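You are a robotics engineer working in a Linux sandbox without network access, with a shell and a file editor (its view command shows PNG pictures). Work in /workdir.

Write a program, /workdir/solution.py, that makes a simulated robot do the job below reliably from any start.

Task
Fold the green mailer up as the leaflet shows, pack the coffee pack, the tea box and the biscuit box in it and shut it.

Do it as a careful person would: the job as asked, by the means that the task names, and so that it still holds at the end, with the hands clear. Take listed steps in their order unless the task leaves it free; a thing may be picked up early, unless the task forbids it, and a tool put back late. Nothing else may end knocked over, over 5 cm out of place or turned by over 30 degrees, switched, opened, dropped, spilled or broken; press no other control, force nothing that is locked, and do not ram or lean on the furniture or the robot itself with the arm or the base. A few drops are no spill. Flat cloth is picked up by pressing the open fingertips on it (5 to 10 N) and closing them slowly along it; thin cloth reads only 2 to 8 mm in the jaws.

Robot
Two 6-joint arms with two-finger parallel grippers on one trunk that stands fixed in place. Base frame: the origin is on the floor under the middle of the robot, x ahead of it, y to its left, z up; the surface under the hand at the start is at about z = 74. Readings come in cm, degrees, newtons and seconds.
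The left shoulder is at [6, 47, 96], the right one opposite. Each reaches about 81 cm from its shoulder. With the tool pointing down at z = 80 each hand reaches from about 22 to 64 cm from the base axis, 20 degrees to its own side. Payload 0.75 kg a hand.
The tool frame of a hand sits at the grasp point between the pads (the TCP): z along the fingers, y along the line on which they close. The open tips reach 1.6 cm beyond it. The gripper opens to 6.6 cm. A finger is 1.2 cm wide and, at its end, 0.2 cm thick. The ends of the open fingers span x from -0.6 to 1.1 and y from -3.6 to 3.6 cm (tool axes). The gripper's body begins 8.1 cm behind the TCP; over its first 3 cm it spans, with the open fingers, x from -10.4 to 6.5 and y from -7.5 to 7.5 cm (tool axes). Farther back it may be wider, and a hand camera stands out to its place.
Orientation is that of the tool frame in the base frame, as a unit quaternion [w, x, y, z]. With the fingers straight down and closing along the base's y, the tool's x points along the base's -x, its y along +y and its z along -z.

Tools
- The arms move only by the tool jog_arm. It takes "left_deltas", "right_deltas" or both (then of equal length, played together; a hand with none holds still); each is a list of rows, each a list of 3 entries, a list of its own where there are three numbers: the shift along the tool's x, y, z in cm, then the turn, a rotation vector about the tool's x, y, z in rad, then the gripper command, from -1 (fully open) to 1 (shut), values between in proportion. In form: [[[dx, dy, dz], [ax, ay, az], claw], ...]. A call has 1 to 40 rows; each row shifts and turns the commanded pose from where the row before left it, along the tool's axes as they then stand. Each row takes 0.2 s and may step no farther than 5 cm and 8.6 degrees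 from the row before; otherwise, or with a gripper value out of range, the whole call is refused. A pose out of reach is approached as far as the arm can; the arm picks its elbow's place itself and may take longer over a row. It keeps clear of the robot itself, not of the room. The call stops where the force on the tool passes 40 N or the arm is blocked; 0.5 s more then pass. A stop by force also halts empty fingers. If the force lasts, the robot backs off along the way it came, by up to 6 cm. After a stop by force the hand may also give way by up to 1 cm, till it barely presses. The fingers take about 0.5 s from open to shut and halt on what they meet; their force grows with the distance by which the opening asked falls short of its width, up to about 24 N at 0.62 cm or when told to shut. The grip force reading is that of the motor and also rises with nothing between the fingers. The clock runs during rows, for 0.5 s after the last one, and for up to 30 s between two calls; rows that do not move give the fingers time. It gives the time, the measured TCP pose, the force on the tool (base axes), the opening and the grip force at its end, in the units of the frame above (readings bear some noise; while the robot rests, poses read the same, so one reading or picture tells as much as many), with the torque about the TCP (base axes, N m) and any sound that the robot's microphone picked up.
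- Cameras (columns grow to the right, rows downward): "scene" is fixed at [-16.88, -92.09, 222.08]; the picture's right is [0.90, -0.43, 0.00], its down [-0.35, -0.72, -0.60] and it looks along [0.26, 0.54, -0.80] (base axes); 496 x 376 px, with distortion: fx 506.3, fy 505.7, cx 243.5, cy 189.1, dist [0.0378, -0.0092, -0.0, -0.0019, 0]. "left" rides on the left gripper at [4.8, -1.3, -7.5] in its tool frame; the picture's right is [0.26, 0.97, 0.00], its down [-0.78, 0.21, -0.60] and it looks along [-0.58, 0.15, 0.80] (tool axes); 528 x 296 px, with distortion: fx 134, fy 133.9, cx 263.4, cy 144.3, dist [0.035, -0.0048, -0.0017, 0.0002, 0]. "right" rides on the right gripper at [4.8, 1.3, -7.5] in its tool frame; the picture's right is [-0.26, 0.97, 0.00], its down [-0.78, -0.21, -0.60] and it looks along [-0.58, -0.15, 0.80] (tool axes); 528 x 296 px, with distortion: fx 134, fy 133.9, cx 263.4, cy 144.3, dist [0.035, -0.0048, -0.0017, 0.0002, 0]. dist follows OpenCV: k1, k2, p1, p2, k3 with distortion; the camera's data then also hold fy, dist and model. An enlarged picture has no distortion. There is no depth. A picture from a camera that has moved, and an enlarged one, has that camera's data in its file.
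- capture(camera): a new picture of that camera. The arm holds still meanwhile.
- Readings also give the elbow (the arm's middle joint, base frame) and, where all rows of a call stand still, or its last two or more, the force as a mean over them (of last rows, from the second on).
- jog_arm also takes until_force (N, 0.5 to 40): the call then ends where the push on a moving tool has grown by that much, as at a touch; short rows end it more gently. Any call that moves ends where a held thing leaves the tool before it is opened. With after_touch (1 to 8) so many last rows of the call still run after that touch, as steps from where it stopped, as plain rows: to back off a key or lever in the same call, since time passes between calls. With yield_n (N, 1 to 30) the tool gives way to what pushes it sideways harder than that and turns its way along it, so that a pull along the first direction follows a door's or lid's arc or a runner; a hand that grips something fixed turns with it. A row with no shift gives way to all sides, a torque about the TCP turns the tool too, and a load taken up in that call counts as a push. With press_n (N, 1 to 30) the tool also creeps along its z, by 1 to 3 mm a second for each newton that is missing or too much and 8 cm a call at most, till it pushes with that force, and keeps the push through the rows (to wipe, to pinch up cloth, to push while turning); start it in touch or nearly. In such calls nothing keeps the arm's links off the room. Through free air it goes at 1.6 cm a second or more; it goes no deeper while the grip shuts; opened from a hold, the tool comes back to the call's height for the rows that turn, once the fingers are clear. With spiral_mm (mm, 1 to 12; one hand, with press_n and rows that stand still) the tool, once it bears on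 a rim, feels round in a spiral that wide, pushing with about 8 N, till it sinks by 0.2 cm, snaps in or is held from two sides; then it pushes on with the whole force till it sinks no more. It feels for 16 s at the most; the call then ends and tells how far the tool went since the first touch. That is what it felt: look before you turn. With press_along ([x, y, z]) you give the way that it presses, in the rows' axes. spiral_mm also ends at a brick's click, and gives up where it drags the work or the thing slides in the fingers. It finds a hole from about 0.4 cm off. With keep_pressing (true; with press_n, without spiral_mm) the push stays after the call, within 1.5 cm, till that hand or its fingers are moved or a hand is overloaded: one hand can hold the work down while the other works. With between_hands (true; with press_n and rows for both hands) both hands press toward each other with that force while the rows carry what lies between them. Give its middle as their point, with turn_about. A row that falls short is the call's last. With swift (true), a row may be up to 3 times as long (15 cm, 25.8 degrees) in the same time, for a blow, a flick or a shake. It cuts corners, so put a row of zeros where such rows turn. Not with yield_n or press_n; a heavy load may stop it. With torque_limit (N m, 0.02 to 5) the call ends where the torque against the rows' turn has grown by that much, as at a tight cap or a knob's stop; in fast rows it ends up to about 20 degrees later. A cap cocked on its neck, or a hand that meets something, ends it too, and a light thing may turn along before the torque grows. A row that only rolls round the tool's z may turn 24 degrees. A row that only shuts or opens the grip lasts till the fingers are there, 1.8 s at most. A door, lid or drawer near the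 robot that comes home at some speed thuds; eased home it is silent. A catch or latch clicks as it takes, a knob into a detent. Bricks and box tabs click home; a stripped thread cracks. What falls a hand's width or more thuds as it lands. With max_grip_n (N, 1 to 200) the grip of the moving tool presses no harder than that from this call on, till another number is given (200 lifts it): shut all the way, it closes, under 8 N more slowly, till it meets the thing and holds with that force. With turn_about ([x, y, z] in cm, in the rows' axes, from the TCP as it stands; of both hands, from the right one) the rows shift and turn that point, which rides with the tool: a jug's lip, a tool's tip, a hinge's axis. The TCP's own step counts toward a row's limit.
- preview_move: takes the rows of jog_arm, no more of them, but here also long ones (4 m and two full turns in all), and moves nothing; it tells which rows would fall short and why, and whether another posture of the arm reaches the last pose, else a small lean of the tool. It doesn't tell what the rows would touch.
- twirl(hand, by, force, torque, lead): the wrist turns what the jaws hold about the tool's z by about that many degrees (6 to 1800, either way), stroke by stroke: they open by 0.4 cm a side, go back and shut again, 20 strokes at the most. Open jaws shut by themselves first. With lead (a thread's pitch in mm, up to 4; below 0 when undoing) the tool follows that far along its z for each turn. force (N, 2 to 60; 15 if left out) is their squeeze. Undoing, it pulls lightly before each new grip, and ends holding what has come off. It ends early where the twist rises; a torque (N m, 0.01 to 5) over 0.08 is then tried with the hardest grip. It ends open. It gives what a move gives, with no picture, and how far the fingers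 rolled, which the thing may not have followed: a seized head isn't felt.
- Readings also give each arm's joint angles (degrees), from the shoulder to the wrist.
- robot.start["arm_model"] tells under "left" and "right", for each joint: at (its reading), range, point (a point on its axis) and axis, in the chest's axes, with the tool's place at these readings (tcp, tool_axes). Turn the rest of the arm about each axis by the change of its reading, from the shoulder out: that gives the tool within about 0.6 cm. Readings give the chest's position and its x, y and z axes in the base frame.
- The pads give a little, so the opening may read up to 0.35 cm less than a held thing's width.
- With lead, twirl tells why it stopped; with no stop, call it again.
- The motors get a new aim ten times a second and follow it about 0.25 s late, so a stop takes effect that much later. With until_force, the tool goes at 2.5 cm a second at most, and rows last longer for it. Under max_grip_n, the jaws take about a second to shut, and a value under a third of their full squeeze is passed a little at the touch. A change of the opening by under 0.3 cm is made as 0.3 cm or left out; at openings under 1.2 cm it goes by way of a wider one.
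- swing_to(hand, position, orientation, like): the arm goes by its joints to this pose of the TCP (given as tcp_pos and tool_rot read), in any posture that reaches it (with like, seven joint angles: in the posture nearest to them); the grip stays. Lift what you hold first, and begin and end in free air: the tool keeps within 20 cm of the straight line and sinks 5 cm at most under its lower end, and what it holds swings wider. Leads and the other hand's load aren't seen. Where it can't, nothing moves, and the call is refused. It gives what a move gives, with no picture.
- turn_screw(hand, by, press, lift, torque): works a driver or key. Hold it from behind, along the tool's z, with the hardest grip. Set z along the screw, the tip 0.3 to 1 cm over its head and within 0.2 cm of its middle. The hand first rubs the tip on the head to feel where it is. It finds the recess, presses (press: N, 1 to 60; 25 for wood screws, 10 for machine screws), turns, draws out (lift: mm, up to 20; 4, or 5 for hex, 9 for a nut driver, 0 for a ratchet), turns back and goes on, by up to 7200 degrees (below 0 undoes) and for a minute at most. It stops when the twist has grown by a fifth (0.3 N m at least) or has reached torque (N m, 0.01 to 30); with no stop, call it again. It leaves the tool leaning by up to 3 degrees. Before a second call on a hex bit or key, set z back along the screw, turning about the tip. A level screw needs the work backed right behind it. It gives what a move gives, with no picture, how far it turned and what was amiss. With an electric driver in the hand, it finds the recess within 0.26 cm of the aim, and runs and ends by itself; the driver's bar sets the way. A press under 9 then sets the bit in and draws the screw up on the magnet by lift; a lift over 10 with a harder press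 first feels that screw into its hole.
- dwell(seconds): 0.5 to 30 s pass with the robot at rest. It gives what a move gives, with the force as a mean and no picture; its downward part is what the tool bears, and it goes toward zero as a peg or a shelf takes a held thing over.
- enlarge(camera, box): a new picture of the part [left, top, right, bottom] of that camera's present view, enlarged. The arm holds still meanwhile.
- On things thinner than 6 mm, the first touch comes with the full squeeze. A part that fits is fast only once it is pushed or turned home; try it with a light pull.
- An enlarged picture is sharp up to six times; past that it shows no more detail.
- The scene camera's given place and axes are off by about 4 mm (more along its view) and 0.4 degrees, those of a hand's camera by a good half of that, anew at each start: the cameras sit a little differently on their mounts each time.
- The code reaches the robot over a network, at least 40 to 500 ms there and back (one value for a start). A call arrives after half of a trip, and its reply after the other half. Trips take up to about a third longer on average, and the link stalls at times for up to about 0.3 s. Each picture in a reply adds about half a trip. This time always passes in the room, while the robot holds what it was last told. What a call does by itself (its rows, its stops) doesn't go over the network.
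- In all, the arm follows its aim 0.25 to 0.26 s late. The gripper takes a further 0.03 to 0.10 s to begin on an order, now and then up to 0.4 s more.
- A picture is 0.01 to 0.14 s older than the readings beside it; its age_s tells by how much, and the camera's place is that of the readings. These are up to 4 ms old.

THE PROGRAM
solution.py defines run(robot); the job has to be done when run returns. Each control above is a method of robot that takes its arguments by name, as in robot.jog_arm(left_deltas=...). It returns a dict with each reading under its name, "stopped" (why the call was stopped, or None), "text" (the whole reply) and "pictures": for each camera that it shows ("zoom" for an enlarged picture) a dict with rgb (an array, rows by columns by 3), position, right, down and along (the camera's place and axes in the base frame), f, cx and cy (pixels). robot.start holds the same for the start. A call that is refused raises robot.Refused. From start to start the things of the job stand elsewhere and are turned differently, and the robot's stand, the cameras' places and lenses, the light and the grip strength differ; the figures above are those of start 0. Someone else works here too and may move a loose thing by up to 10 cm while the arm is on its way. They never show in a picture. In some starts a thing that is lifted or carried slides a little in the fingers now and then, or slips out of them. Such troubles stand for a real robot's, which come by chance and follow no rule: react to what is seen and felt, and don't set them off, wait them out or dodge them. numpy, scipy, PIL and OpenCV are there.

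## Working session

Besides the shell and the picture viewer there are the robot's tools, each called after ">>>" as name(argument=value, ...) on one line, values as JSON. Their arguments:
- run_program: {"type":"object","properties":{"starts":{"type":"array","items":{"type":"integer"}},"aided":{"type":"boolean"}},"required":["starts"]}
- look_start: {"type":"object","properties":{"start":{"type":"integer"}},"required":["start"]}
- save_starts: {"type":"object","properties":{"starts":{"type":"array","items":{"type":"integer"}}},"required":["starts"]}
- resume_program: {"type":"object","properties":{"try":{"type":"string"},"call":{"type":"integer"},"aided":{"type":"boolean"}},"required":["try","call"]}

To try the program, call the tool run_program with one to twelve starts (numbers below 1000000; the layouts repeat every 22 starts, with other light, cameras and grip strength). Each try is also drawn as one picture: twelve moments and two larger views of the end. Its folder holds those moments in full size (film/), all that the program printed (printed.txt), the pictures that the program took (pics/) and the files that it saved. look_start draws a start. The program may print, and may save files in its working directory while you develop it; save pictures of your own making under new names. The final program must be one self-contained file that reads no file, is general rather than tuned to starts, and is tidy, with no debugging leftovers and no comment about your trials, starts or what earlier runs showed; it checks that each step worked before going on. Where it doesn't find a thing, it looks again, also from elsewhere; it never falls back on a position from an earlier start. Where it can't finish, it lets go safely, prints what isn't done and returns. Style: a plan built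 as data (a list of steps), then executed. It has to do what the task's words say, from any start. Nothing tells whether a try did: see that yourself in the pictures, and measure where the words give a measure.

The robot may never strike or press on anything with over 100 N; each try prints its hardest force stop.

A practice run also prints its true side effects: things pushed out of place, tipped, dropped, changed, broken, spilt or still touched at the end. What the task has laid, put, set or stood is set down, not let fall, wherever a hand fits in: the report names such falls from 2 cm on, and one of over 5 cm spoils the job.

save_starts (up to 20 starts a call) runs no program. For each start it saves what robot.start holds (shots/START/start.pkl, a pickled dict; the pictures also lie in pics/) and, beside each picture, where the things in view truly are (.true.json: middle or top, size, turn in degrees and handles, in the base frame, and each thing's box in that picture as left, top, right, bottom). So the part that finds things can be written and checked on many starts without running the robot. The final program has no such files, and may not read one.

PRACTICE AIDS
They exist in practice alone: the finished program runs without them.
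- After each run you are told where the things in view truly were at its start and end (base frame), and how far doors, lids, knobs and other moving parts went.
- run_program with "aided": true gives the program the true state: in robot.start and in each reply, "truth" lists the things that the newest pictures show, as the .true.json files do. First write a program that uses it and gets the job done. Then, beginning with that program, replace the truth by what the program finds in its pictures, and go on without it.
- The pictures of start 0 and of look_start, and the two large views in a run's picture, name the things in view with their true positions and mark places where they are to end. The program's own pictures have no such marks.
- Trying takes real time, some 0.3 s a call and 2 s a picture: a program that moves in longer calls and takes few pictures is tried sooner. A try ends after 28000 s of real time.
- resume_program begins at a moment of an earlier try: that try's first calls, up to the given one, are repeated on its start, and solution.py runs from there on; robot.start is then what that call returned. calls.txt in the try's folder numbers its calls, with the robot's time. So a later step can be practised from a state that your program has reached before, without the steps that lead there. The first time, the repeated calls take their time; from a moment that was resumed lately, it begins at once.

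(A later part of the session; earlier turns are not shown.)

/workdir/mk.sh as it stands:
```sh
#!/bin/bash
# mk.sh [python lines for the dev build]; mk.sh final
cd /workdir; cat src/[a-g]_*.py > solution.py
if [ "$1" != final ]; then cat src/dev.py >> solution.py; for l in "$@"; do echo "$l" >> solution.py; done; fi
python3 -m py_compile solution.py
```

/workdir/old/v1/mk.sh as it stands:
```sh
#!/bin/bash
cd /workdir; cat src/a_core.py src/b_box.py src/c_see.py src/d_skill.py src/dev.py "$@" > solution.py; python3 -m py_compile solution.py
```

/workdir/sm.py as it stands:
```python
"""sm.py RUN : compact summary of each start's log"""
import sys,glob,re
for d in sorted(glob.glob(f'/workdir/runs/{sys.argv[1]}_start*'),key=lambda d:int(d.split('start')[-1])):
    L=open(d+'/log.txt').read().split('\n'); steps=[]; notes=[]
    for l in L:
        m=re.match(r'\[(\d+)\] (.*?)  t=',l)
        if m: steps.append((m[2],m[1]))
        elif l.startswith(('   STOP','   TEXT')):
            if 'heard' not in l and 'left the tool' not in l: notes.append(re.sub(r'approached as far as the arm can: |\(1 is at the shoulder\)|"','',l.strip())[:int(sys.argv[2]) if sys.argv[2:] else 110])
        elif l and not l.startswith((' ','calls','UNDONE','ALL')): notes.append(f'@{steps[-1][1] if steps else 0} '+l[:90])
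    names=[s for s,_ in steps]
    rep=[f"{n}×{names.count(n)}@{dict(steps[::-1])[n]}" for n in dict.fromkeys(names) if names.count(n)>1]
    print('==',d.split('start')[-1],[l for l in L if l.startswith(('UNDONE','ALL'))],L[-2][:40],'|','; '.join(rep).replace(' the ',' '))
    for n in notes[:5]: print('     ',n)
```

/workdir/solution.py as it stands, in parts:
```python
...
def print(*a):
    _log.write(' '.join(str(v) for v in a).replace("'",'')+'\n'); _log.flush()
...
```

>>> run_program(starts=[138,305,306,386,389,357,354,335,349,356,324,325], aided=true)

```text
start 138: the program ran to its end; ended at 1584 s after 653 calls; force stops 0; side effects: none; picture: runs/107_start138/film.png
truly, at the start (base frame, cm): green mailer middle [32.0, 2.1, 74.1], turned -85.0 degrees; coffee pack middle [24.9, 37.5, 75.6], turned 31.0 degrees; green mailer inside top [32.4, 2.2, 74.3], turned -85.0 degrees; tea box middle [43.1, 31.2, 75.5], turned -96.0 degrees; biscuit box middle [25.5, -30.1, 75.3], turned 51.0 degrees; green mailer right outer wall middle [33.2, -11.3, 74.1], turned to 0.0 degrees (shut 90.0, open 0.0); green mailer right wall top middle [33.5, -14.8, 74.1], turned to 0.0 degrees (shut 90.0, open 0.0); green mailer right back ear middle [42.3, -9.7, 74.1], turned to 0.0 degrees (shut 90.0, open 0.0); green mailer right inner wall middle [33.8, -18.2, 74.1], turned to 0.0 degrees (shut 90.0, open 0.0); green mailer right front ear middle [24.0, -11.4, 74.1], turned to -0.0 degrees (shut 90.0, open 0.0); green mailer back wall middle [41.3, 3.0, 74.1], turned to -0.0 degrees (shut 90.0, open 0.0); green mailer left inner wall middle [30.1, 22.5, 74.1], turned to 0.0 degrees (shut 90.0, open 0.0); green mailer left wall top middle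 [30.5, 19.1, 74.1], turned to 0.0 degrees (shut 90.0, open 0.0); green mailer left back ear middle [40.0, 15.7, 74.1], turned to 0.0 degrees (shut 90.0, open 0.0); green mailer left outer wall middle [30.8, 15.6, 74.1], turned to 0.0 degrees (shut 90.0, open 0.0); green mailer front wall middle [22.8, 1.3, 74.1], turned to 0.0 degrees (shut 90.0, open 0.0)
truly, at the end (base frame, cm): green mailer right wall top middle [35.9, -12.8, 80.4], turned to 94.7 degrees (shut 90.0, open 0.0); green mailer right outer wall middle [35.8, -13.1, 77.3], turned to 89.6 degrees (shut 90.0, open 0.0); green mailer right lid wing middle [36.0, -12.0, 77.9], turned to 89.0 degrees (shut 90.0, open 0.0); green mailer right inner wall middle [35.9, -12.4, 77.3], turned to 84.6 degrees (shut 90.0, open 0.0)
truly, parts that move: green mailer right outer wall turns from 90 (shut) to 0 (open) degrees: 0 at the start, 0 to 90.4 on the way, 89.6 at the end; green mailer right wall top turns from 90 (shut) to 0 (open) degrees: 0 at the start, 0 to 99.6 on the way, 94.7 at the end; green mailer right back ear turns from 90 (shut) to 0 (open) degrees: 0 at the start, -68.6 to 149 on the way, 89.6 at the end; green mailer right inner wall turns from 90 (shut) to 0 (open) degrees: 0 at the start, 0 to 109.8 on the way, 84.6 at the end; green mailer right front ear turns from 90 (shut) to 0 (open) degrees: -0 at the start, -0.3 to 151.7 on the way, 89.5 at the end; green mailer back wall turns from 90 (shut) to 0 (open) degrees: -0 at the start, -0.8 to 159.7 on the way, 91.1 at the end; green mailer left inner wall turns from 90 (shut) to 0 (open) degrees: 0 at the start, 0 to 109.1 on the way, 84.6 at the end; green mailer left wall top turns from 90 (shut) to 0 (open) degrees: 0 at the start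, -0.6 to 98.7 on the way, 94.7 at the end

start 305: the program ran to its end; ended at 1560 s after 602 calls; force stops 0; side effects: none; picture: runs/107_start305/film.png
truly, at the start (base frame, cm): green mailer middle [32.6, 5.3, 74.1], turned -91.0 degrees; coffee pack middle [50.0, 27.7, 75.6], turned 28.0 degrees; green mailer inside top [33.0, 5.3, 74.3], turned -91.0 degrees; tea box middle [35.7, 44.2, 75.5], turned -127.0 degrees; biscuit box middle [29.7, -29.8, 75.3], turned 4.0 degrees; green mailer right outer wall middle [32.3, -8.2, 74.1], turned to 0.0 degrees (shut 90.0, open 0.0); green mailer right wall top middle [32.3, -11.7, 74.1], turned to 0.0 degrees (shut 90.0, open 0.0); green mailer right back ear middle [41.5, -7.6, 74.1], turned to 0.0 degrees (shut 90.0, open 0.0); green mailer right inner wall middle [32.2, -15.1, 74.1], turned to 0.0 degrees (shut 90.0, open 0.0); green mailer right front ear middle [23.2, -7.3, 74.1], turned to -0.0 degrees (shut 90.0, open 0.0); green mailer back wall middle [41.9, 5.1, 74.1], turned to -0.0 degrees (shut 90.0, open 0.0); green mailer right lid wing middle [50.9, -6.6, 74.1], turned to 0.0 degrees (shut 90.0, open 0.0); green mailer front wall middle [23.3, 5.5, 74.1], turned to 0.0 degrees (shut 90.0, open 0.0); green mailer left inner wall middle [33.0, 25.7, 74.1], turned to 0.0 degrees (shut 90.0, open 0.0); green mailer lid middle [51.0, 5.0, 74.1], turned to -0.0 degrees (shut 90.0, open 0.0); green mailer left wall top middle [32.9, 22.3, 74.1], turned to 0.0 degrees (shut 90.0, open 0.0)
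truly, at the end (base frame, cm): green mailer right wall top middle [35.9, -12.9, 80.4], turned to 94.1 degrees (shut 90.0, open 0.0); green mailer right outer wall middle [35.8, -13.3, 77.3], turned to 89.6 degrees (shut 90.0, open 0.0); green mailer right lid wing middle [36.0, -12.2, 77.9], turned to 88.8 degrees (shut 90.0, open 0.0); green mailer right inner wall middle [35.9, -12.6, 77.3], turned to 85.5 degrees (shut 90.0, open 0.0)
truly, parts that move: green mailer right outer wall turns from 90 (shut) to 0 (open) degrees: 0 at the start, 0 to 90.4 on the way, 89.6 at the end; green mailer right wall top turns from 90 (shut) to 0 (open) degrees: 0 at the start, 0 to 99.2 on the way, 94.1 at the end; green mailer right back ear turns from 90 (shut) to 0 (open) degrees: 0 at the start, -71.1 to 148.9 on the way, 89.6 at the end; green mailer right inner wall turns from 90 (shut) to 0 (open) degrees: 0 at the start, 0 to 109.7 on the way, 85.5 at the end; green mailer right front ear turns from 90 (shut) to 0 (open) degrees: -0 at the start, -0 to 155.8 on the way, 89.5 at the end; green mailer back wall turns from 90 (shut) to 0 (open) degrees: -0 at the start, -0.6 to 160.1 on the way, 91.2 at the end; green mailer right lid wing turns from 90 (shut) to 0 (open) degrees: 0 at the start, -8.3 to 89.8 on the way, 88.8 at the end; green mailer front wall turns from 90 (shut) to 0 (open) degrees: 0 at the start, 0 to 131.5 on the way, 89.2 at the end

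start 306: the program ran to its end; ended at 1777 s after 688 calls; force stops 0; side effects: none; picture: runs/107_start306/film.png
truly, at the start (base frame, cm): green mailer middle [32.2, 8.5, 74.1], turned -97.0 degrees; coffee pack middle [23.5, 33.7, 75.6], turned 172.0 degrees; green mailer inside top [32.6, 8.4, 74.3], turned -97.0 degrees; tea box middle [54.3, 29.7, 75.5], turned 48.0 degrees; biscuit box middle [37.4, -33.0, 75.3], turned -84.0 degrees; green mailer right outer wall middle [30.7, -4.9, 74.1], turned to 0.0 degrees (shut 90.0, open 0.0); green mailer right back ear middle [39.9, -5.2, 74.1], turned to 0.0 degrees (shut 90.0, open 0.0); green mailer left inner wall middle [34.6, 28.8, 74.1], turned to 0.0 degrees (shut 90.0, open 0.0); green mailer right wall top middle [30.3, -8.4, 74.1], turned to 0.0 degrees (shut 90.0, open 0.0); green mailer left wall top middle [34.2, 25.4, 74.1], turned to 0.0 degrees (shut 90.0, open 0.0); green mailer right inner wall middle [29.9, -11.8, 74.1], turned to 0.0 degrees (shut 90.0, open 0.0); green mailer left outer wall middle [33.8, 21.9, 74.1], turned to 0.0 degrees (shut 90.0, open 0.0); green mailer left back ear middle [42.8, 20.1, 74.1], turned to 0.0 degrees (shut 90.0, open 0.0); green mailer back wall middle [41.5, 7.4, 74.1], turned to -0.0 degrees (shut 90.0, open 0.0); green mailer right front ear middle [21.6, -3.1, 74.1], turned to -0.0 degrees (shut 90.0, open 0.0); green mailer right lid wing middle [49.3, -5.1, 74.1], turned to 0.0 degrees (shut 90.0, open 0.0)
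truly, at the end (base frame, cm): green mailer right wall top middle [35.8, -13.3, 80.4], turned to 94.8 degrees (shut 90.0, open 0.0); green mailer right outer wall middle [35.7, -13.6, 77.3], turned to 89.6 degrees (shut 90.0, open 0.0); green mailer right lid wing middle [35.9, -12.5, 77.9], turned to 89.0 degrees (shut 90.0, open 0.0); green mailer right inner wall middle [35.8, -12.9, 77.3], turned to 84.6 degrees (shut 90.0, open 0.0)
truly, parts that move: green mailer right outer wall turns from 90 (shut) to 0 (open) degrees: 0 at the start, 0 to 90.4 on the way, 89.6 at the end; green mailer right back ear turns from 90 (shut) to 0 (open) degrees: 0 at the start, -69.4 to 147.4 on the way, 89.6 at the end; green mailer left inner wall turns from 90 (shut) to 0 (open) degrees: 0 at the start, 0 to 109.7 on the way, 84.6 at the end; green mailer right wall top turns from 90 (shut) to 0 (open) degrees: 0 at the start, 0 to 99.4 on the way, 94.8 at the end; green mailer left wall top turns from 90 (shut) to 0 (open) degrees: 0 at the start, -0.7 to 99.1 on the way, 94.7 at the end; green mailer right inner wall turns from 90 (shut) to 0 (open) degrees: 0 at the start, -0.1 to 102.4 on the way, 84.6 at the end; green mailer left outer wall turns from 90 (shut) to 0 (open) degrees: 0 at the start, -0.1 to 90.4 on the way, 89.6 at the end; green mailer left back ear turns from 90 (shut) to 0 (open) degrees: 0 at the start, -71 to 153.7 on the way, 89.6 at the end

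start 386: the program ran to its end; ended at 1455 s after 624 calls; force stops 0; side effects: none; picture: runs/107_start386/film.png
truly, at the start (base frame, cm): green mailer middle [29.2, 3.5, 74.1], turned -110.0 degrees; coffee pack middle [31.8, 43.9, 75.6], turned 153.0 degrees; green mailer inside top [29.5, 3.4, 74.3], turned -110.0 degrees; tea box middle [24.5, 32.8, 75.5], turned -99.0 degrees; biscuit box middle [28.6, -31.0, 75.3], turned -78.0 degrees; green mailer right outer wall middle [24.6, -9.2, 74.1], turned to 0.0 degrees (shut 90.0, open 0.0); green mailer right back ear middle [33.5, -11.6, 74.1], turned to 0.0 degrees (shut 90.0, open 0.0); green mailer back wall middle [37.9, 0.4, 74.1], turned to -0.0 degrees (shut 90.0, open 0.0); green mailer right wall top middle [23.4, -12.4, 74.1], turned to 0.0 degrees (shut 90.0, open 0.0); green mailer right front ear middle [16.2, -5.3, 74.1], turned to -0.0 degrees (shut 90.0, open 0.0); green mailer front wall middle [20.4, 6.7, 74.1], turned to 0.0 degrees (shut 90.0, open 0.0); green mailer right inner wall middle [22.2, -15.7, 74.1], turned to 0.0 degrees (shut 90.0, open 0.0); green mailer right lid wing middle [42.7, -13.6, 74.1], turned to 0.0 degrees (shut 90.0, open 0.0); green mailer lid middle [46.5, -2.7, 74.1], turned to -0.0 degrees (shut 90.0, open 0.0); green mailer left inner wall middle [36.1, 22.7, 74.1], turned to 0.0 degrees (shut 90.0, open 0.0); green mailer left outer wall middle [33.7, 16.2, 74.1], turned to 0.0 degrees (shut 90.0, open 0.0)
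truly, at the end (base frame, cm): green mailer right wall top middle [35.0, -12.4, 80.4], turned to 93.8 degrees (shut 90.0, open 0.0); green mailer right outer wall middle [34.9, -12.8, 77.3], turned to 89.6 degrees (shut 90.0, open 0.0); green mailer right lid wing middle [35.1, -11.7, 77.9], turned to 88.9 degrees (shut 90.0, open 0.0); green mailer right inner wall middle [35.0, -12.1, 77.3], turned to 85.7 degrees (shut 90.0, open 0.0)
truly, parts that move: green mailer right outer wall turns from 90 (shut) to 0 (open) degrees: 0 at the start, 0 to 90.4 on the way, 89.6 at the end; green mailer right back ear turns from 90 (shut) to 0 (open) degrees: 0 at the start, -71.2 to 146.7 on the way, 89.6 at the end; green mailer back wall turns from 90 (shut) to 0 (open) degrees: -0 at the start, -0.6 to 160.2 on the way, 91.2 at the end; green mailer right wall top turns from 90 (shut) to 0 (open) degrees: 0 at the start, 0 to 99.2 on the way, 93.8 at the end; green mailer right front ear turns from 90 (shut) to 0 (open) degrees: -0 at the start, -0.1 to 151.4 on the way, 89.5 at the end; green mailer front wall turns from 90 (shut) to 0 (open) degrees: 0 at the start, 0 to 132.5 on the way, 89.2 at the end; green mailer right inner wall turns from 90 (shut) to 0 (open) degrees: 0 at the start, 0 to 109.8 on the way, 85.7 at the end; green mailer right lid wing turns from 90 (shut) to 0 (open) degrees: 0 at the start, -8.5 to 91.6 on the way, 88.9 at the end

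start 389: the program ran to its end; ended at 1642 s after 684 calls; force stops 1, the hardest at 40 N; side effects: none; picture: runs/107_start389/film.png
truly, at the start (base frame, cm): green mailer middle [29.6, 1.2, 74.1], turned -89.0 degrees; coffee pack middle [29.1, 33.3, 75.6], turned 150.0 degrees; green mailer inside top [30.0, 1.2, 74.3], turned -89.0 degrees; tea box middle [43.7, 31.6, 75.5], turned -93.0 degrees; biscuit box middle [41.7, -30.3, 75.3], turned -145.0 degrees; green mailer right outer wall middle [29.7, -12.3, 74.1], turned to 0.0 degrees (shut 90.0, open 0.0); green mailer left inner wall middle [29.4, 21.6, 74.1], turned to 0.0 degrees (shut 90.0, open 0.0); green mailer right front ear middle [20.5, -11.6, 74.1], turned to -0.0 degrees (shut 90.0, open 0.0); green mailer right wall top middle [29.7, -15.8, 74.1], turned to 0.0 degrees (shut 90.0, open 0.0); green mailer left lid wing middle [48.0, 12.9, 74.1], turned to 0.0 degrees (shut 90.0, open 0.0); green mailer left back ear middle [38.6, 14.0, 74.1], turned to 0.0 degrees (shut 90.0, open 0.0); green mailer front wall middle [20.3, 1.1, 74.1], turned to 0.0 degrees (shut 90.0, open 0.0); green mailer right inner wall middle [29.8, -19.2, 74.1], turned to 0.0 degrees (shut 90.0, open 0.0); green mailer right back ear middle [38.9, -11.4, 74.1], turned to 0.0 degrees (shut 90.0, open 0.0); green mailer left wall top middle [29.4, 18.2, 74.1], turned to 0.0 degrees (shut 90.0, open 0.0); green mailer back wall middle [38.9, 1.3, 74.1], turned to -0.0 degrees (shut 90.0, open 0.0)
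truly, at the end (base frame, cm): green mailer right wall top middle [35.5, -13.3, 80.4], turned to 94.8 degrees (shut 90.0, open 0.0); green mailer right outer wall middle [35.4, -13.7, 77.3], turned to 89.6 degrees (shut 90.0, open 0.0); green mailer right lid wing middle [35.6, -12.6, 77.9], turned to 89.0 degrees (shut 90.0, open 0.0); green mailer right inner wall middle [35.5, -13.0, 77.3], turned to 84.6 degrees (shut 90.0, open 0.0)
truly, parts that move: green mailer right outer wall turns from 90 (shut) to 0 (open) degrees: 0 at the start, 0 to 90.4 on the way, 89.6 at the end; green mailer left inner wall turns from 90 (shut) to 0 (open) degrees: 0 at the start, 0 to 104.7 on the way, 84.6 at the end; green mailer right front ear turns from 90 (shut) to 0 (open) degrees: -0 at the start, -0.4 to 152.4 on the way, 89.5 at the end; green mailer right wall top turns from 90 (shut) to 0 (open) degrees: 0 at the start, 0 to 99.7 on the way, 94.8 at the end; green mailer left lid wing turns from 90 (shut) to 0 (open) degrees: 0 at the start, -9.4 to 89.5 on the way, 89 at the end; green mailer left back ear turns from 90 (shut) to 0 (open) degrees: 0 at the start, -71.2 to 151.7 on the way, 89.6 at the end; green mailer front wall turns from 90 (shut) to 0 (open) degrees: 0 at the start, 0 to 132.7 on the way, 89.3 at the end; green mailer right inner wall turns from 90 (shut) to 0 (open) degrees: 0 at the start, 0 to 110 on the way, 84.6 at the end

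start 357: the program ran to its end; ended at 1473 s after 632 calls; force stops 0; side effects: none; picture: runs/107_start357/film.png
truly, at the start (base frame, cm): green mailer middle [28.8, 5.4, 74.1], turned -80.0 degrees; coffee pack middle [33.4, 35.1, 75.6], turned -163.0 degrees; green mailer inside top [29.2, 5.5, 74.3], turned -80.0 degrees; tea box middle [45.6, 30.5, 75.5], turned -164.0 degrees; biscuit box middle [27.5, -37.1, 75.3], turned -123.0 degrees; green mailer right back ear middle [40.0, -5.6, 74.1], turned to 0.0 degrees (shut 90.0, open 0.0); green mailer right outer wall middle [31.1, -7.9, 74.1], turned to 0.0 degrees (shut 90.0, open 0.0); green mailer right wall top middle [31.7, -11.3, 74.1], turned to 0.0 degrees (shut 90.0, open 0.0); green mailer back wall middle [38.0, 7.0, 74.1], turned to -0.0 degrees (shut 90.0, open 0.0); green mailer right inner wall middle [32.3, -14.7, 74.1], turned to 0.0 degrees (shut 90.0, open 0.0); green mailer right lid wing middle [49.1, -2.8, 74.1], turned to 0.0 degrees (shut 90.0, open 0.0); green mailer right front ear middle [22.0, -8.7, 74.1], turned to -0.0 degrees (shut 90.0, open 0.0); green mailer lid middle [47.0, 8.6, 74.1], turned to -0.0 degrees (shut 90.0, open 0.0); green mailer left inner wall middle [25.4, 25.6, 74.1], turned to 0.0 degrees (shut 90.0, open 0.0); green mailer left back ear middle [35.7, 19.5, 74.1], turned to 0.0 degrees (shut 90.0, open 0.0); green mailer front wall middle [19.7, 3.9, 74.1], turned to 0.0 degrees (shut 90.0, open 0.0)
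truly, at the end (base frame, cm): green mailer right wall top middle [35.5, -12.4, 80.4], turned to 94.1 degrees (shut 90.0, open 0.0); green mailer right outer wall middle [35.5, -12.8, 77.3], turned to 89.6 degrees (shut 90.0, open 0.0); green mailer right lid wing middle [35.6, -11.7, 77.9], turned to 89.0 degrees (shut 90.0, open 0.0); green mailer right inner wall middle [35.5, -12.1, 77.3], turned to 85.2 degrees (shut 90.0, open 0.0)
truly, parts that move: green mailer right back ear turns from 90 (shut) to 0 (open) degrees: 0 at the start, -68.7 to 147.7 on the way, 89.6 at the end; green mailer right outer wall turns from 90 (shut) to 0 (open) degrees: 0 at the start, 0 to 90.4 on the way, 89.6 at the end; green mailer right wall top turns from 90 (shut) to 0 (open) degrees: 0 at the start, 0 to 99.6 on the way, 94.1 at the end; green mailer back wall turns from 90 (shut) to 0 (open) degrees: -0 at the start, -0.6 to 159.6 on the way, 91.1 at the end; green mailer right inner wall turns from 90 (shut) to 0 (open) degrees: 0 at the start, 0 to 109.4 on the way, 85.2 at the end; green mailer right lid wing turns from 90 (shut) to 0 (open) degrees: 0 at the start, -7.9 to 92.8 on the way, 89 at the end; green mailer right front ear turns from 90 (shut) to 0 (open) degrees: -0 at the start, -1.8 to 150.3 on the way, 89.5 at the end; green mailer lid turns from 90 (shut) to 0 (open) degrees: -0 at the start, -50.2 to 91.1 on the way, 91.1 at the end

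start 354: the program ran to its end; ended at 1542 s after 632 calls; force stops 0; side effects: none; picture: runs/107_start354/film.png
truly, at the start (base frame, cm): green mailer middle [29.9, 2.7, 74.1], turned -118.0 degrees; coffee pack middle [23.4, 33.0, 75.6], turned 137.0 degrees; green mailer inside top [30.2, 2.5, 74.3], turned -118.0 degrees; tea box middle [48.6, 33.1, 75.5], turned -95.0 degrees; biscuit box middle [48.1, -32.5, 75.3], turned 161.0 degrees; green mailer right back ear middle [32.0, -12.8, 74.1], turned to 0.0 degrees (shut 90.0, open 0.0); green mailer right lid wing middle [40.9, -16.1, 74.1], turned to 0.0 degrees (shut 90.0, open 0.0); green mailer back wall middle [38.1, -1.6, 74.1], turned to -0.0 degrees (shut 90.0, open 0.0); green mailer right outer wall middle [23.5, -9.2, 74.1], turned to 0.0 degrees (shut 90.0, open 0.0); green mailer right wall top middle [21.9, -12.3, 74.1], turned to 0.0 degrees (shut 90.0, open 0.0); green mailer lid middle [46.2, -5.9, 74.1], turned to -0.0 degrees (shut 90.0, open 0.0); green mailer right inner wall middle [20.3, -15.3, 74.1], turned to 0.0 degrees (shut 90.0, open 0.0); green mailer left inner wall middle [39.4, 20.8, 74.1], turned to 0.0 degrees (shut 90.0, open 0.0); green mailer left wall top middle [37.8, 17.7, 74.1], turned to 0.0 degrees (shut 90.0, open 0.0); green mailer left outer wall middle [36.2, 14.7, 74.1], turned to 0.0 degrees (shut 90.0, open 0.0); green mailer tuck flap middle [53.9, -10.0, 74.1], turned to -0.0 degrees (shut 90.0, open 0.0)
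truly, at the end (base frame, cm): green mailer middle [37.4, -2.8, 74.1], turned -92.0 degrees; green mailer right wall top middle [37.1, -12.8, 80.4], turned to 93.9 degrees (shut 90.0, open 0.0); green mailer right outer wall middle [37.1, -13.2, 77.3], turned to 89.6 degrees (shut 90.0, open 0.0); green mailer right lid wing middle [37.2, -12.1, 77.9], turned to 88.9 degrees (shut 90.0, open 0.0); green mailer right inner wall middle [37.2, -12.5, 77.3], turned to 85.5 degrees (shut 90.0, open 0.0)
truly, parts that move: green mailer right back ear turns from 90 (shut) to 0 (open) degrees: 0 at the start, -68.3 to 145.8 on the way, 89.6 at the end; green mailer right lid wing turns from 90 (shut) to 0 (open) degrees: 0 at the start, -8.3 to 92 on the way, 88.9 at the end; green mailer back wall turns from 90 (shut) to 0 (open) degrees: -0 at the start, -0.6 to 159.8 on the way, 91.2 at the end; green mailer right outer wall turns from 90 (shut) to 0 (open) degrees: 0 at the start, 0 to 90.4 on the way, 89.6 at the end; green mailer right wall top turns from 90 (shut) to 0 (open) degrees: 0 at the start, 0 to 99.5 on the way, 93.9 at the end; green mailer lid turns from 90 (shut) to 0 (open) degrees: -0 at the start, -51 to 91 on the way, 91 at the end; green mailer right inner wall turns from 90 (shut) to 0 (open) degrees: 0 at the start, 0 to 110.2 on the way, 85.5 at the end; green mailer left inner wall turns from 90 (shut) to 0 (open) degrees: 0 at the start, 0 to 109.9 on the way, 85.4 at the end

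start 335: the program ran to its end; ended at 1645 s after 624 calls; force stops 0; side effects: none; picture: runs/107_start335/film.png
truly, at the start (base frame, cm): green mailer middle [28.8, 5.4, 74.1], turned -80.0 degrees; coffee pack middle [33.4, 35.1, 75.6], turned -163.0 degrees; green mailer inside top [29.2, 5.5, 74.3], turned -80.0 degrees; tea box middle [45.6, 30.5, 75.5], turned -164.0 degrees; biscuit box middle [27.5, -37.1, 75.3], turned -123.0 degrees; green mailer right back ear middle [40.0, -5.6, 74.1], turned to 0.0 degrees (shut 90.0, open 0.0); green mailer right outer wall middle [31.1, -7.9, 74.1], turned to 0.0 degrees (shut 90.0, open 0.0); green mailer left inner wall middle [25.4, 25.6, 74.1], turned to 0.0 degrees (shut 90.0, open 0.0); green mailer left back ear middle [35.7, 19.5, 74.1], turned to 0.0 degrees (shut 90.0, open 0.0); green mailer right wall top middle [31.7, -11.3, 74.1], turned to 0.0 degrees (shut 90.0, open 0.0); green mailer left wall top middle [25.9, 22.2, 74.1], turned to 0.0 degrees (shut 90.0, open 0.0); green mailer back wall middle [38.0, 7.0, 74.1], turned to -0.0 degrees (shut 90.0, open 0.0); green mailer left outer wall middle [26.5, 18.7, 74.1], turned to 0.0 degrees (shut 90.0, open 0.0); green mailer right inner wall middle [32.3, -14.7, 74.1], turned to 0.0 degrees (shut 90.0, open 0.0); green mailer right lid wing middle [49.1, -2.8, 74.1], turned to 0.0 degrees (shut 90.0, open 0.0); green mailer left lid wing middle [45.1, 20.0, 74.1], turned to 0.0 degrees (shut 90.0, open 0.0)
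truly, at the end (base frame, cm): green mailer middle [36.7, -2.8, 74.1], turned -96.0 degrees; green mailer right wall top middle [35.7, -12.8, 80.4], turned to 94.5 degrees (shut 90.0, open 0.0); green mailer right outer wall middle [35.6, -13.1, 77.3], turned to 89.6 degrees (shut 90.0, open 0.0); green mailer right lid wing middle [35.8, -12.0, 77.9], turned to 88.9 degrees (shut 90.0, open 0.0); green mailer right inner wall middle [35.7, -12.4, 77.3], turned to 85.0 degrees (shut 90.0, open 0.0)
truly, parts that move: green mailer right back ear turns from 90 (shut) to 0 (open) degrees: 0 at the start, -71 to 145.9 on the way, 89.6 at the end; green mailer right outer wall turns from 90 (shut) to 0 (open) degrees: 0 at the start, 0 to 90.4 on the way, 89.6 at the end; green mailer left inner wall turns from 90 (shut) to 0 (open) degrees: 0 at the start, 0 to 109.1 on the way, 85.4 at the end; green mailer left back ear turns from 90 (shut) to 0 (open) degrees: 0 at the start, -71.9 to 154.6 on the way, 89.6 at the end; green mailer right wall top turns from 90 (shut) to 0 (open) degrees: 0 at the start, 0 to 99.6 on the way, 94.5 at the end; green mailer left wall top turns from 90 (shut) to 0 (open) degrees: 0 at the start, -0.7 to 97.9 on the way, 94.1 at the end; green mailer back wall turns from 90 (shut) to 0 (open) degrees: -0 at the start, -0.6 to 160.2 on the way, 91.2 at the end; green mailer left outer wall turns from 90 (shut) to 0 (open) degrees: 0 at the start, -0.1 to 90.4 on the way, 89.6 at the end

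start 349: the program ran to its end; ended at 1583 s after 624 calls; force stops 0; side effects: none; picture: runs/107_start349/film.png
truly, at the start (base frame, cm): green mailer middle [32.6, 5.3, 74.1], turned -91.0 degrees; coffee pack middle [50.0, 27.7, 75.6], turned 28.0 degrees; green mailer inside top [33.0, 5.3, 74.3], turned -91.0 degrees; tea box middle [35.7, 44.3, 75.5], turned -127.0 degrees; biscuit box middle [29.7, -29.8, 75.3], turned 4.0 degrees; green mailer right outer wall middle [32.3, -8.2, 74.1], turned to 0.0 degrees (shut 90.0, open 0.0); green mailer right front ear middle [23.2, -7.3, 74.1], turned to -0.0 degrees (shut 90.0, open 0.0); green mailer right wall top middle [32.3, -11.7, 74.1], turned to 0.0 degrees (shut 90.0, open 0.0); green mailer front wall middle [23.3, 5.5, 74.1], turned to 0.0 degrees (shut 90.0, open 0.0); green mailer right inner wall middle [32.2, -15.1, 74.1], turned to 0.0 degrees (shut 90.0, open 0.0); green mailer right back ear middle [41.5, -7.6, 74.1], turned to 0.0 degrees (shut 90.0, open 0.0); green mailer back wall middle [41.9, 5.1, 74.1], turned to -0.0 degrees (shut 90.0, open 0.0); green mailer left inner wall middle [32.9, 25.7, 74.1], turned to 0.0 degrees (shut 90.0, open 0.0); green mailer left wall top middle [32.9, 22.3, 74.1], turned to 0.0 degrees (shut 90.0, open 0.0); green mailer left front ear middle [23.6, 18.2, 74.1], turned to -0.0 degrees (shut 90.0, open 0.0); green mailer left outer wall middle [32.8, 18.8, 74.1], turned to 0.0 degrees (shut 90.0, open 0.0)
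truly, at the end (base frame, cm): green mailer right wall top middle [35.8, -13.3, 80.4], turned to 94.8 degrees (shut 90.0, open 0.0); green mailer right outer wall middle [35.7, -13.6, 77.3], turned to 89.6 degrees (shut 90.0, open 0.0); green mailer right lid wing middle [35.9, -12.5, 77.9], turned to 89.0 degrees (shut 90.0, open 0.0); green mailer right inner wall middle [35.8, -12.9, 77.3], turned to 84.6 degrees (shut 90.0, open 0.0)
truly, parts that move: green mailer right outer wall turns from 90 (shut) to 0 (open) degrees: 0 at the start, 0 to 90.4 on the way, 89.6 at the end; green mailer right front ear turns from 90 (shut) to 0 (open) degrees: -0 at the start, -2.3 to 153.9 on the way, 89.5 at the end; green mailer right wall top turns from 90 (shut) to 0 (open) degrees: 0 at the start, 0 to 99.8 on the way, 94.8 at the end; green mailer front wall turns from 90 (shut) to 0 (open) degrees: 0 at the start, 0 to 136.2 on the way, 89.2 at the end; green mailer right inner wall turns from 90 (shut) to 0 (open) degrees: 0 at the start, 0 to 109.3 on the way, 84.6 at the end; green mailer right back ear turns from 90 (shut) to 0 (open) degrees: 0 at the start, -70.4 to 146.4 on the way, 89.6 at the end; green mailer back wall turns from 90 (shut) to 0 (open) degrees: -0 at the start, -0.6 to 160.1 on the way, 91.2 at the end; green mailer left inner wall turns from 90 (shut) to 0 (open) degrees: 0 at the start, 0 to 109.9 on the way, 85.8 at the end

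start 356: the program ran to its end; ended at 1574 s after 644 calls; force stops 0; side effects: none; picture: runs/107_start356/film.png
truly, at the start (base frame, cm): green mailer middle [29.8, 0.0, 74.1], turned -85.0 degrees; coffee pack middle [29.4, 33.6, 75.6], turned -122.0 degrees; green mailer inside top [30.2, 0.0, 74.3], turned -85.0 degrees; tea box middle [55.0, 29.3, 75.5], turned -99.0 degrees; biscuit box middle [21.9, -35.0, 75.3], turned 107.0 degrees; green mailer left inner wall middle [28.1, 20.3, 74.1], turned to 0.0 degrees (shut 90.0, open 0.0); green mailer left wall top middle [28.4, 16.9, 74.1], turned to 0.0 degrees (shut 90.0, open 0.0); green mailer left back ear middle [37.9, 13.4, 74.1], turned to 0.0 degrees (shut 90.0, open 0.0); green mailer left outer wall middle [28.7, 13.4, 74.1], turned to 0.0 degrees (shut 90.0, open 0.0); green mailer left lid wing middle [47.3, 13.0, 74.1], turned to 0.0 degrees (shut 90.0, open 0.0); green mailer left front ear middle [19.6, 11.9, 74.1], turned to -0.0 degrees (shut 90.0, open 0.0); green mailer back wall middle [39.1, 0.7, 74.1], turned to -0.0 degrees (shut 90.0, open 0.0); green mailer right inner wall middle [31.5, -20.4, 74.1], turned to 0.0 degrees (shut 90.0, open 0.0); green mailer lid middle [48.2, 1.5, 74.1], turned to -0.0 degrees (shut 90.0, open 0.0); green mailer right wall top middle [31.2, -17.0, 74.1], turned to 0.0 degrees (shut 90.0, open 0.0); long wide pane middle [44.5, -78.5, 74.5], turned 0.0 degrees
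truly, at the end (base frame, cm): green mailer middle [37.3, -3.0, 74.1], turned -97.0 degrees; green mailer right wall top middle [36.1, -13.0, 80.4], turned to 94.8 degrees (shut 90.0, open 0.0); green mailer right outer wall middle [36.0, -13.3, 77.3], turned to 89.6 degrees (shut 90.0, open 0.0); green mailer right lid wing middle [36.2, -12.2, 77.9], turned to 89.0 degrees (shut 90.0, open 0.0); green mailer right inner wall middle [36.1, -12.6, 77.3], turned to 84.6 degrees (shut 90.0, open 0.0)
truly, parts that move: green mailer left inner wall turns from 90 (shut) to 0 (open) degrees: 0 at the start, 0 to 109.3 on the way, 85.2 at the end; green mailer left wall top turns from 90 (shut) to 0 (open) degrees: 0 at the start, -0.6 to 98.4 on the way, 94.2 at the end; green mailer left back ear turns from 90 (shut) to 0 (open) degrees: 0 at the start, -72.2 to 153.6 on the way, 89.6 at the end; green mailer left outer wall turns from 90 (shut) to 0 (open) degrees: 0 at the start, -0.1 to 90.4 on the way, 89.6 at the end; green mailer left lid wing turns from 90 (shut) to 0 (open) degrees: 0 at the start, -14.1 to 90.9 on the way, 88.9 at the end; green mailer left front ear turns from 90 (shut) to 0 (open) degrees: -0 at the start, -1.4 to 151.1 on the way, 89.5 at the end; green mailer back wall turns from 90 (shut) to 0 (open) degrees: -0 at the start, -0.5 to 160.3 on the way, 91.2 at the end; green mailer right inner wall turns from 90 (shut) to 0 (open) degrees: 0 at the start, 0 to 107.6 on the way, 84.6 at the end

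start 324: the program ran to its end; ended at 1477 s after 620 calls; force stops 0; side effects: none; picture: runs/107_start324/film.png
truly, at the start (base frame, cm): green mailer middle [34.0, 9.1, 74.1], turned -82.0 degrees; coffee pack middle [54.4, 32.6, 75.6], turned -35.0 degrees; green mailer inside top [34.4, 9.2, 74.3], turned -82.0 degrees; tea box middle [37.3, 47.6, 75.5], turned -147.0 degrees; biscuit box middle [49.1, -30.5, 75.3], turned 145.0 degrees; green mailer right front ear middle [26.8, -4.8, 74.1], turned to -0.0 degrees (shut 90.0, open 0.0); green mailer front wall middle [24.9, 7.8, 74.1], turned to 0.0 degrees (shut 90.0, open 0.0); green mailer right outer wall middle [36.0, -4.2, 74.1], turned to 0.0 degrees (shut 90.0, open 0.0); green mailer right wall top middle [36.5, -7.7, 74.1], turned to 0.0 degrees (shut 90.0, open 0.0); green mailer right inner wall middle [37.0, -11.1, 74.1], turned to 0.0 degrees (shut 90.0, open 0.0); green mailer right back ear middle [45.0, -2.2, 74.1], turned to 0.0 degrees (shut 90.0, open 0.0); green mailer back wall middle [43.3, 10.5, 74.1], turned to -0.0 degrees (shut 90.0, open 0.0); green mailer left back ear middle [41.3, 23.0, 74.1], turned to 0.0 degrees (shut 90.0, open 0.0); green mailer left front ear middle [23.1, 20.4, 74.1], turned to -0.0 degrees (shut 90.0, open 0.0); green mailer left lid wing middle [50.7, 23.2, 74.1], turned to 0.0 degrees (shut 90.0, open 0.0); green mailer left inner wall middle [31.1, 29.3, 74.1], turned to 0.0 degrees (shut 90.0, open 0.0)
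truly, at the end (base frame, cm): green mailer right wall top middle [35.6, -13.0, 80.4], turned to 94.6 degrees (shut 90.0, open 0.0); green mailer right outer wall middle [35.5, -13.4, 77.3], turned to 89.6 degrees (shut 90.0, open 0.0); green mailer right lid wing middle [35.7, -12.3, 77.9], turned to 89.0 degrees (shut 90.0, open 0.0); green mailer right inner wall middle [35.6, -12.7, 77.3], turned to 84.8 degrees (shut 90.0, open 0.0)
truly, parts that move: green mailer right front ear turns from 90 (shut) to 0 (open) degrees: -0 at the start, -0.1 to 152.7 on the way, 89.5 at the end; green mailer front wall turns from 90 (shut) to 0 (open) degrees: 0 at the start, 0 to 132.4 on the way, 89.2 at the end; green mailer right outer wall turns from 90 (shut) to 0 (open) degrees: 0 at the start, 0 to 90.4 on the way, 89.6 at the end; green mailer right wall top turns from 90 (shut) to 0 (open) degrees: 0 at the start, 0 to 99.2 on the way, 94.6 at the end; green mailer right inner wall turns from 90 (shut) to 0 (open) degrees: 0 at the start, 0 to 109.6 on the way, 84.8 at the end; green mailer right back ear turns from 90 (shut) to 0 (open) degrees: 0 at the start, -69.6 to 149.3 on the way, 89.6 at the end; green mailer back wall turns from 90 (shut) to 0 (open) degrees: -0 at the start, -0.5 to 159.8 on the way, 91.2 at the end; green mailer left back ear turns from 90 (shut) to 0 (open) degrees: 0 at the start, -70.7 to 152.7 on the way, 89.6 at the end

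start 325: the program ran to its end; ended at 1662 s after 621 calls; force stops 0; side effects: none; picture: runs/107_start325/film.png
truly, at the start (base frame, cm): green mailer middle [33.9, 3.7, 74.1], turned -54.0 degrees; coffee pack middle [33.8, 44.2, 75.6], turned 26.0 degrees; green mailer inside top [34.2, 4.0, 74.3], turned -54.0 degrees; tea box middle [34.6, 33.2, 75.5], turned -93.0 degrees; biscuit box middle [24.6, -39.2, 75.3], turned 66.0 degrees; green mailer front wall middle [26.4, -1.7, 74.1], turned to 0.0 degrees (shut 90.0, open 0.0); green mailer right front ear middle [33.9, -12.0, 74.1], turned to -0.0 degrees (shut 90.0, open 0.0); green mailer right outer wall middle [41.8, -7.2, 74.1], turned to 0.0 degrees (shut 90.0, open 0.0); green mailer left front ear middle [19.0, 8.7, 74.1], turned to -0.0 degrees (shut 90.0, open 0.0); green mailer right wall top middle [43.8, -10.0, 74.1], turned to 0.0 degrees (shut 90.0, open 0.0); green mailer back wall middle [41.4, 9.2, 74.1], turned to -0.0 degrees (shut 90.0, open 0.0); green mailer left outer wall middle [26.0, 14.7, 74.1], turned to 0.0 degrees (shut 90.0, open 0.0); green mailer right inner wall middle [45.8, -12.8, 74.1], turned to 0.0 degrees (shut 90.0, open 0.0); green mailer left lid wing middle [42.2, 23.9, 74.1], turned to 0.0 degrees (shut 90.0, open 0.0); green mailer right back ear middle [48.8, -1.2, 74.1], turned to 0.0 degrees (shut 90.0, open 0.0); green mailer left wall top middle [24.0, 17.5, 74.1], turned to 0.0 degrees (shut 90.0, open 0.0)
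truly, at the end (base frame, cm): green mailer middle [37.1, -2.6, 74.1], turned -97.0 degrees; green mailer right wall top middle [35.9, -12.5, 80.4], turned to 94.2 degrees (shut 90.0, open 0.0); green mailer right outer wall middle [35.9, -12.9, 77.3], turned to 89.6 degrees (shut 90.0, open 0.0); green mailer right lid wing middle [36.0, -11.8, 77.9], turned to 89.0 degrees (shut 90.0, open 0.0); green mailer right inner wall middle [35.9, -12.2, 77.3], turned to 85.1 degrees (shut 90.0, open 0.0)
truly, parts that move: green mailer front wall turns from 90 (shut) to 0 (open) degrees: 0 at the start, 0 to 134.4 on the way, 89.3 at the end; green mailer right front ear turns from 90 (shut) to 0 (open) degrees: -0 at the start, -0.8 to 154.4 on the way, 89.5 at the end; green mailer right outer wall turns from 90 (shut) to 0 (open) degrees: 0 at the start, -0.1 to 90.4 on the way, 89.6 at the end; green mailer left front ear turns from 90 (shut) to 0 (open) degrees: -0 at the start, -1.4 to 153.4 on the way, 89.5 at the end; green mailer right wall top turns from 90 (shut) to 0 (open) degrees: 0 at the start, 0 to 99.3 on the way, 94.2 at the end; green mailer back wall turns from 90 (shut) to 0 (open) degrees: -0 at the start, -0.6 to 159.9 on the way, 91.1 at the end; green mailer left outer wall turns from 90 (shut) to 0 (open) degrees: 0 at the start, -0.1 to 90.4 on the way, 89.6 at the end; green mailer right inner wall turns from 90 (shut) to 0 (open) degrees: 0 at the start, -0.1 to 107 on the way, 85.1 at the end
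```

```bash
cd /workdir; python3 sm.py 107 | cut -c1-220; grep -h -B6 STOP runs/107_start389/log.txt | cut -c1-200; ./mk.sh final; cp solution.py old/final_108.py; awk 'length>120' solution.py; grep -n -i -E "start [0-9]|trial|earlier run|debug|DEV" solution.py; wc -l solution.py; python3 - <<'E'
import ast,re
src=open('/workdir/solution.py').read(); t=ast.parse(src)
names=[n.name for n in ast.walk(t) if isinstance(n,(ast.FunctionDef,ast.ClassDef))]+[x.id for n in t.body if isinstance(n,ast.Assign) for tt in n.targets for x in ast.walk(tt) if isinstance(x,ast.Name)]+[(a.asname or a.name) for n in t.body if isinstance(n,(ast.Import,ast.ImportFrom)) for a in n.names]
print('unused',[n for n in set(names) if len(re.findall(r'\b'+n+r'\b',src))<2])
E
```

```text
== 138 ['ALL DONE'] calls 653 pics 186 real 2104 cpu 202 | lift right wing×2@118
== 305 ['ALL DONE'] calls 602 pics 176 real 2044 cpu 196 | 
== 306 ['ALL DONE'] calls 688 pics 204 real 2237 cpu 213 | lay blank straight×2@110; pack tea box×3@467
      @467 pack the tea box: the hand has no room at the tea box
== 324 ['ALL DONE'] calls 620 pics 184 real 1997 cpu 205 | 
== 325 ['ALL DONE'] calls 621 pics 183 real 2197 cpu 202 | 
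== 335 ['ALL DONE'] calls 624 pics 181 real 2165 cpu 202 | 
== 349 ['ALL DONE'] calls 624 pics 183 real 2170 cpu 201 | 
== 354 ['ALL DONE'] calls 632 pics 185 real 2064 cpu 208 | 
== 356 ['ALL DONE'] calls 644 pics 188 real 2077 cpu 201 | lay blank straight×2@106
== 357 ['ALL DONE'] calls 632 pics 184 real 2009 cpu 205 | 
== 386 ['ALL DONE'] calls 624 pics 184 real 2065 cpu 198 | lay blank straight×2@86
== 389 ['ALL DONE'] calls 684 pics 205 real 2132 cpu 215 | lay blank straight×2@104; push blank outward×2@209
      STOP 215 stopped in row 6 (right hand): the force on the tool passed its limit at 40 N (t
      @209 push the blank outward: an arm was stopped: stopped in row 6 (right hand): the force on th
   look #158 [31.4 -1.8  1.8]  err [ 0.06 -0.06  0.77] [1.0, 0.99, 1.0, 0.99, 0.99]  RW=19
[158] bend the front wall  t=325
   look #178 [31.6 -2.1  2.1]  err [ 0.1  -0.    0.01] [1.0, 0.99, 1.0, 0.99, 0.99]  FW=14/(13)
[178] raise the back wall  t=369
   look #209 [31.6 -2.3  2. ]  err [ 0.1  -0.03  0.94] [0.99, 0.98, 0.99, 0.98, 0.97]  BW=98 LBE=-40 RBE=-38
[209] push the blank outward  t=479
   STOP 215 stopped in row 6 (right hand): the force on the tool passed its limit at 40 N (t
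--
   look #319 [ 41.9  -2.7 -12.1]  err [-0.02  0.2   0.87] [0.99, 0.99, 0.94]  LBE=90 RFE=96/91
[319] fold the left front ear in  t=760
   look #328 [ 42.   -2.7 -12.2]  err [-0.    0.17  0.75] [0.99, 0.99, 0.94]  LFE=95/91
[328] curl the left side  t=796
   look #342 [ 41.8  -3.5 -12.8]  err [-0.03  0.1   0.13] [0.99, 0.99, 0.93]  LOW=50/(50) LIW=35/33
[342] roll and lock the left side  t=829
   STOP 348 stopped in row 15 (left hand): the held thing left the tool; the commanded pose 
   STOP 349 stopped in row 3 (left hand): the held thing left the tool; the commanded pose i
--
[367] lean the lid back  t=888
   look #376 [ 41.8  -3.6 -12.4]  err [0.1  0.09 0.5 ] [0.97, 0.97, 0.95]  LID=-32/(-29)
[376] curl the right side  t=919
   look #392 [41.8 -1.5 11.7]  err [0.12 0.09 0.67] [0.98, 0.98, 0.98] 
   look #406 [41.9 -0.5 13.7]  err [0.01 0.14 0.64] [0.98, 0.98, 0.98]  RFE=96/90 ROW=51 RIW=38/30
[406] roll and lock the right side  t=984
   STOP 409 stopped in row 16 (right hand): the held thing left the tool; the commanded pose
   STOP 410 stopped in row 1 (right hand): the held thing left the tool; the commanded pose 
--
   look #602 [40.5  1.1  0. ]  err [-0.01  0.05 -0.05] [0.97, 0.96, 0.97, 0.96, 0.95]  LID=-23 FLAP=59 LW=0/-5
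[602] fold the wings in  t=1410
   look #630 [51.3 -0.   2. ]  err [-0.01  0.15 -0.02] [0.98, 0.94, 0.98, 0.96, 0.97]  LID=38 FLAP=52/58 LW=83/87 RW=86
[630] draw the box near  t=1501
   look #646 [37.2 -3.2 -5. ]  err [-0.04 -0.1  -0.06] [0.97, 0.95, 0.97, 0.97, 0.98] 
[646] tuck the flap in  t=1542
   STOP 653 stopped in row 4 (left hand): the held thing left the tool; the commanded pose i
2022 solution.py
unused []
```

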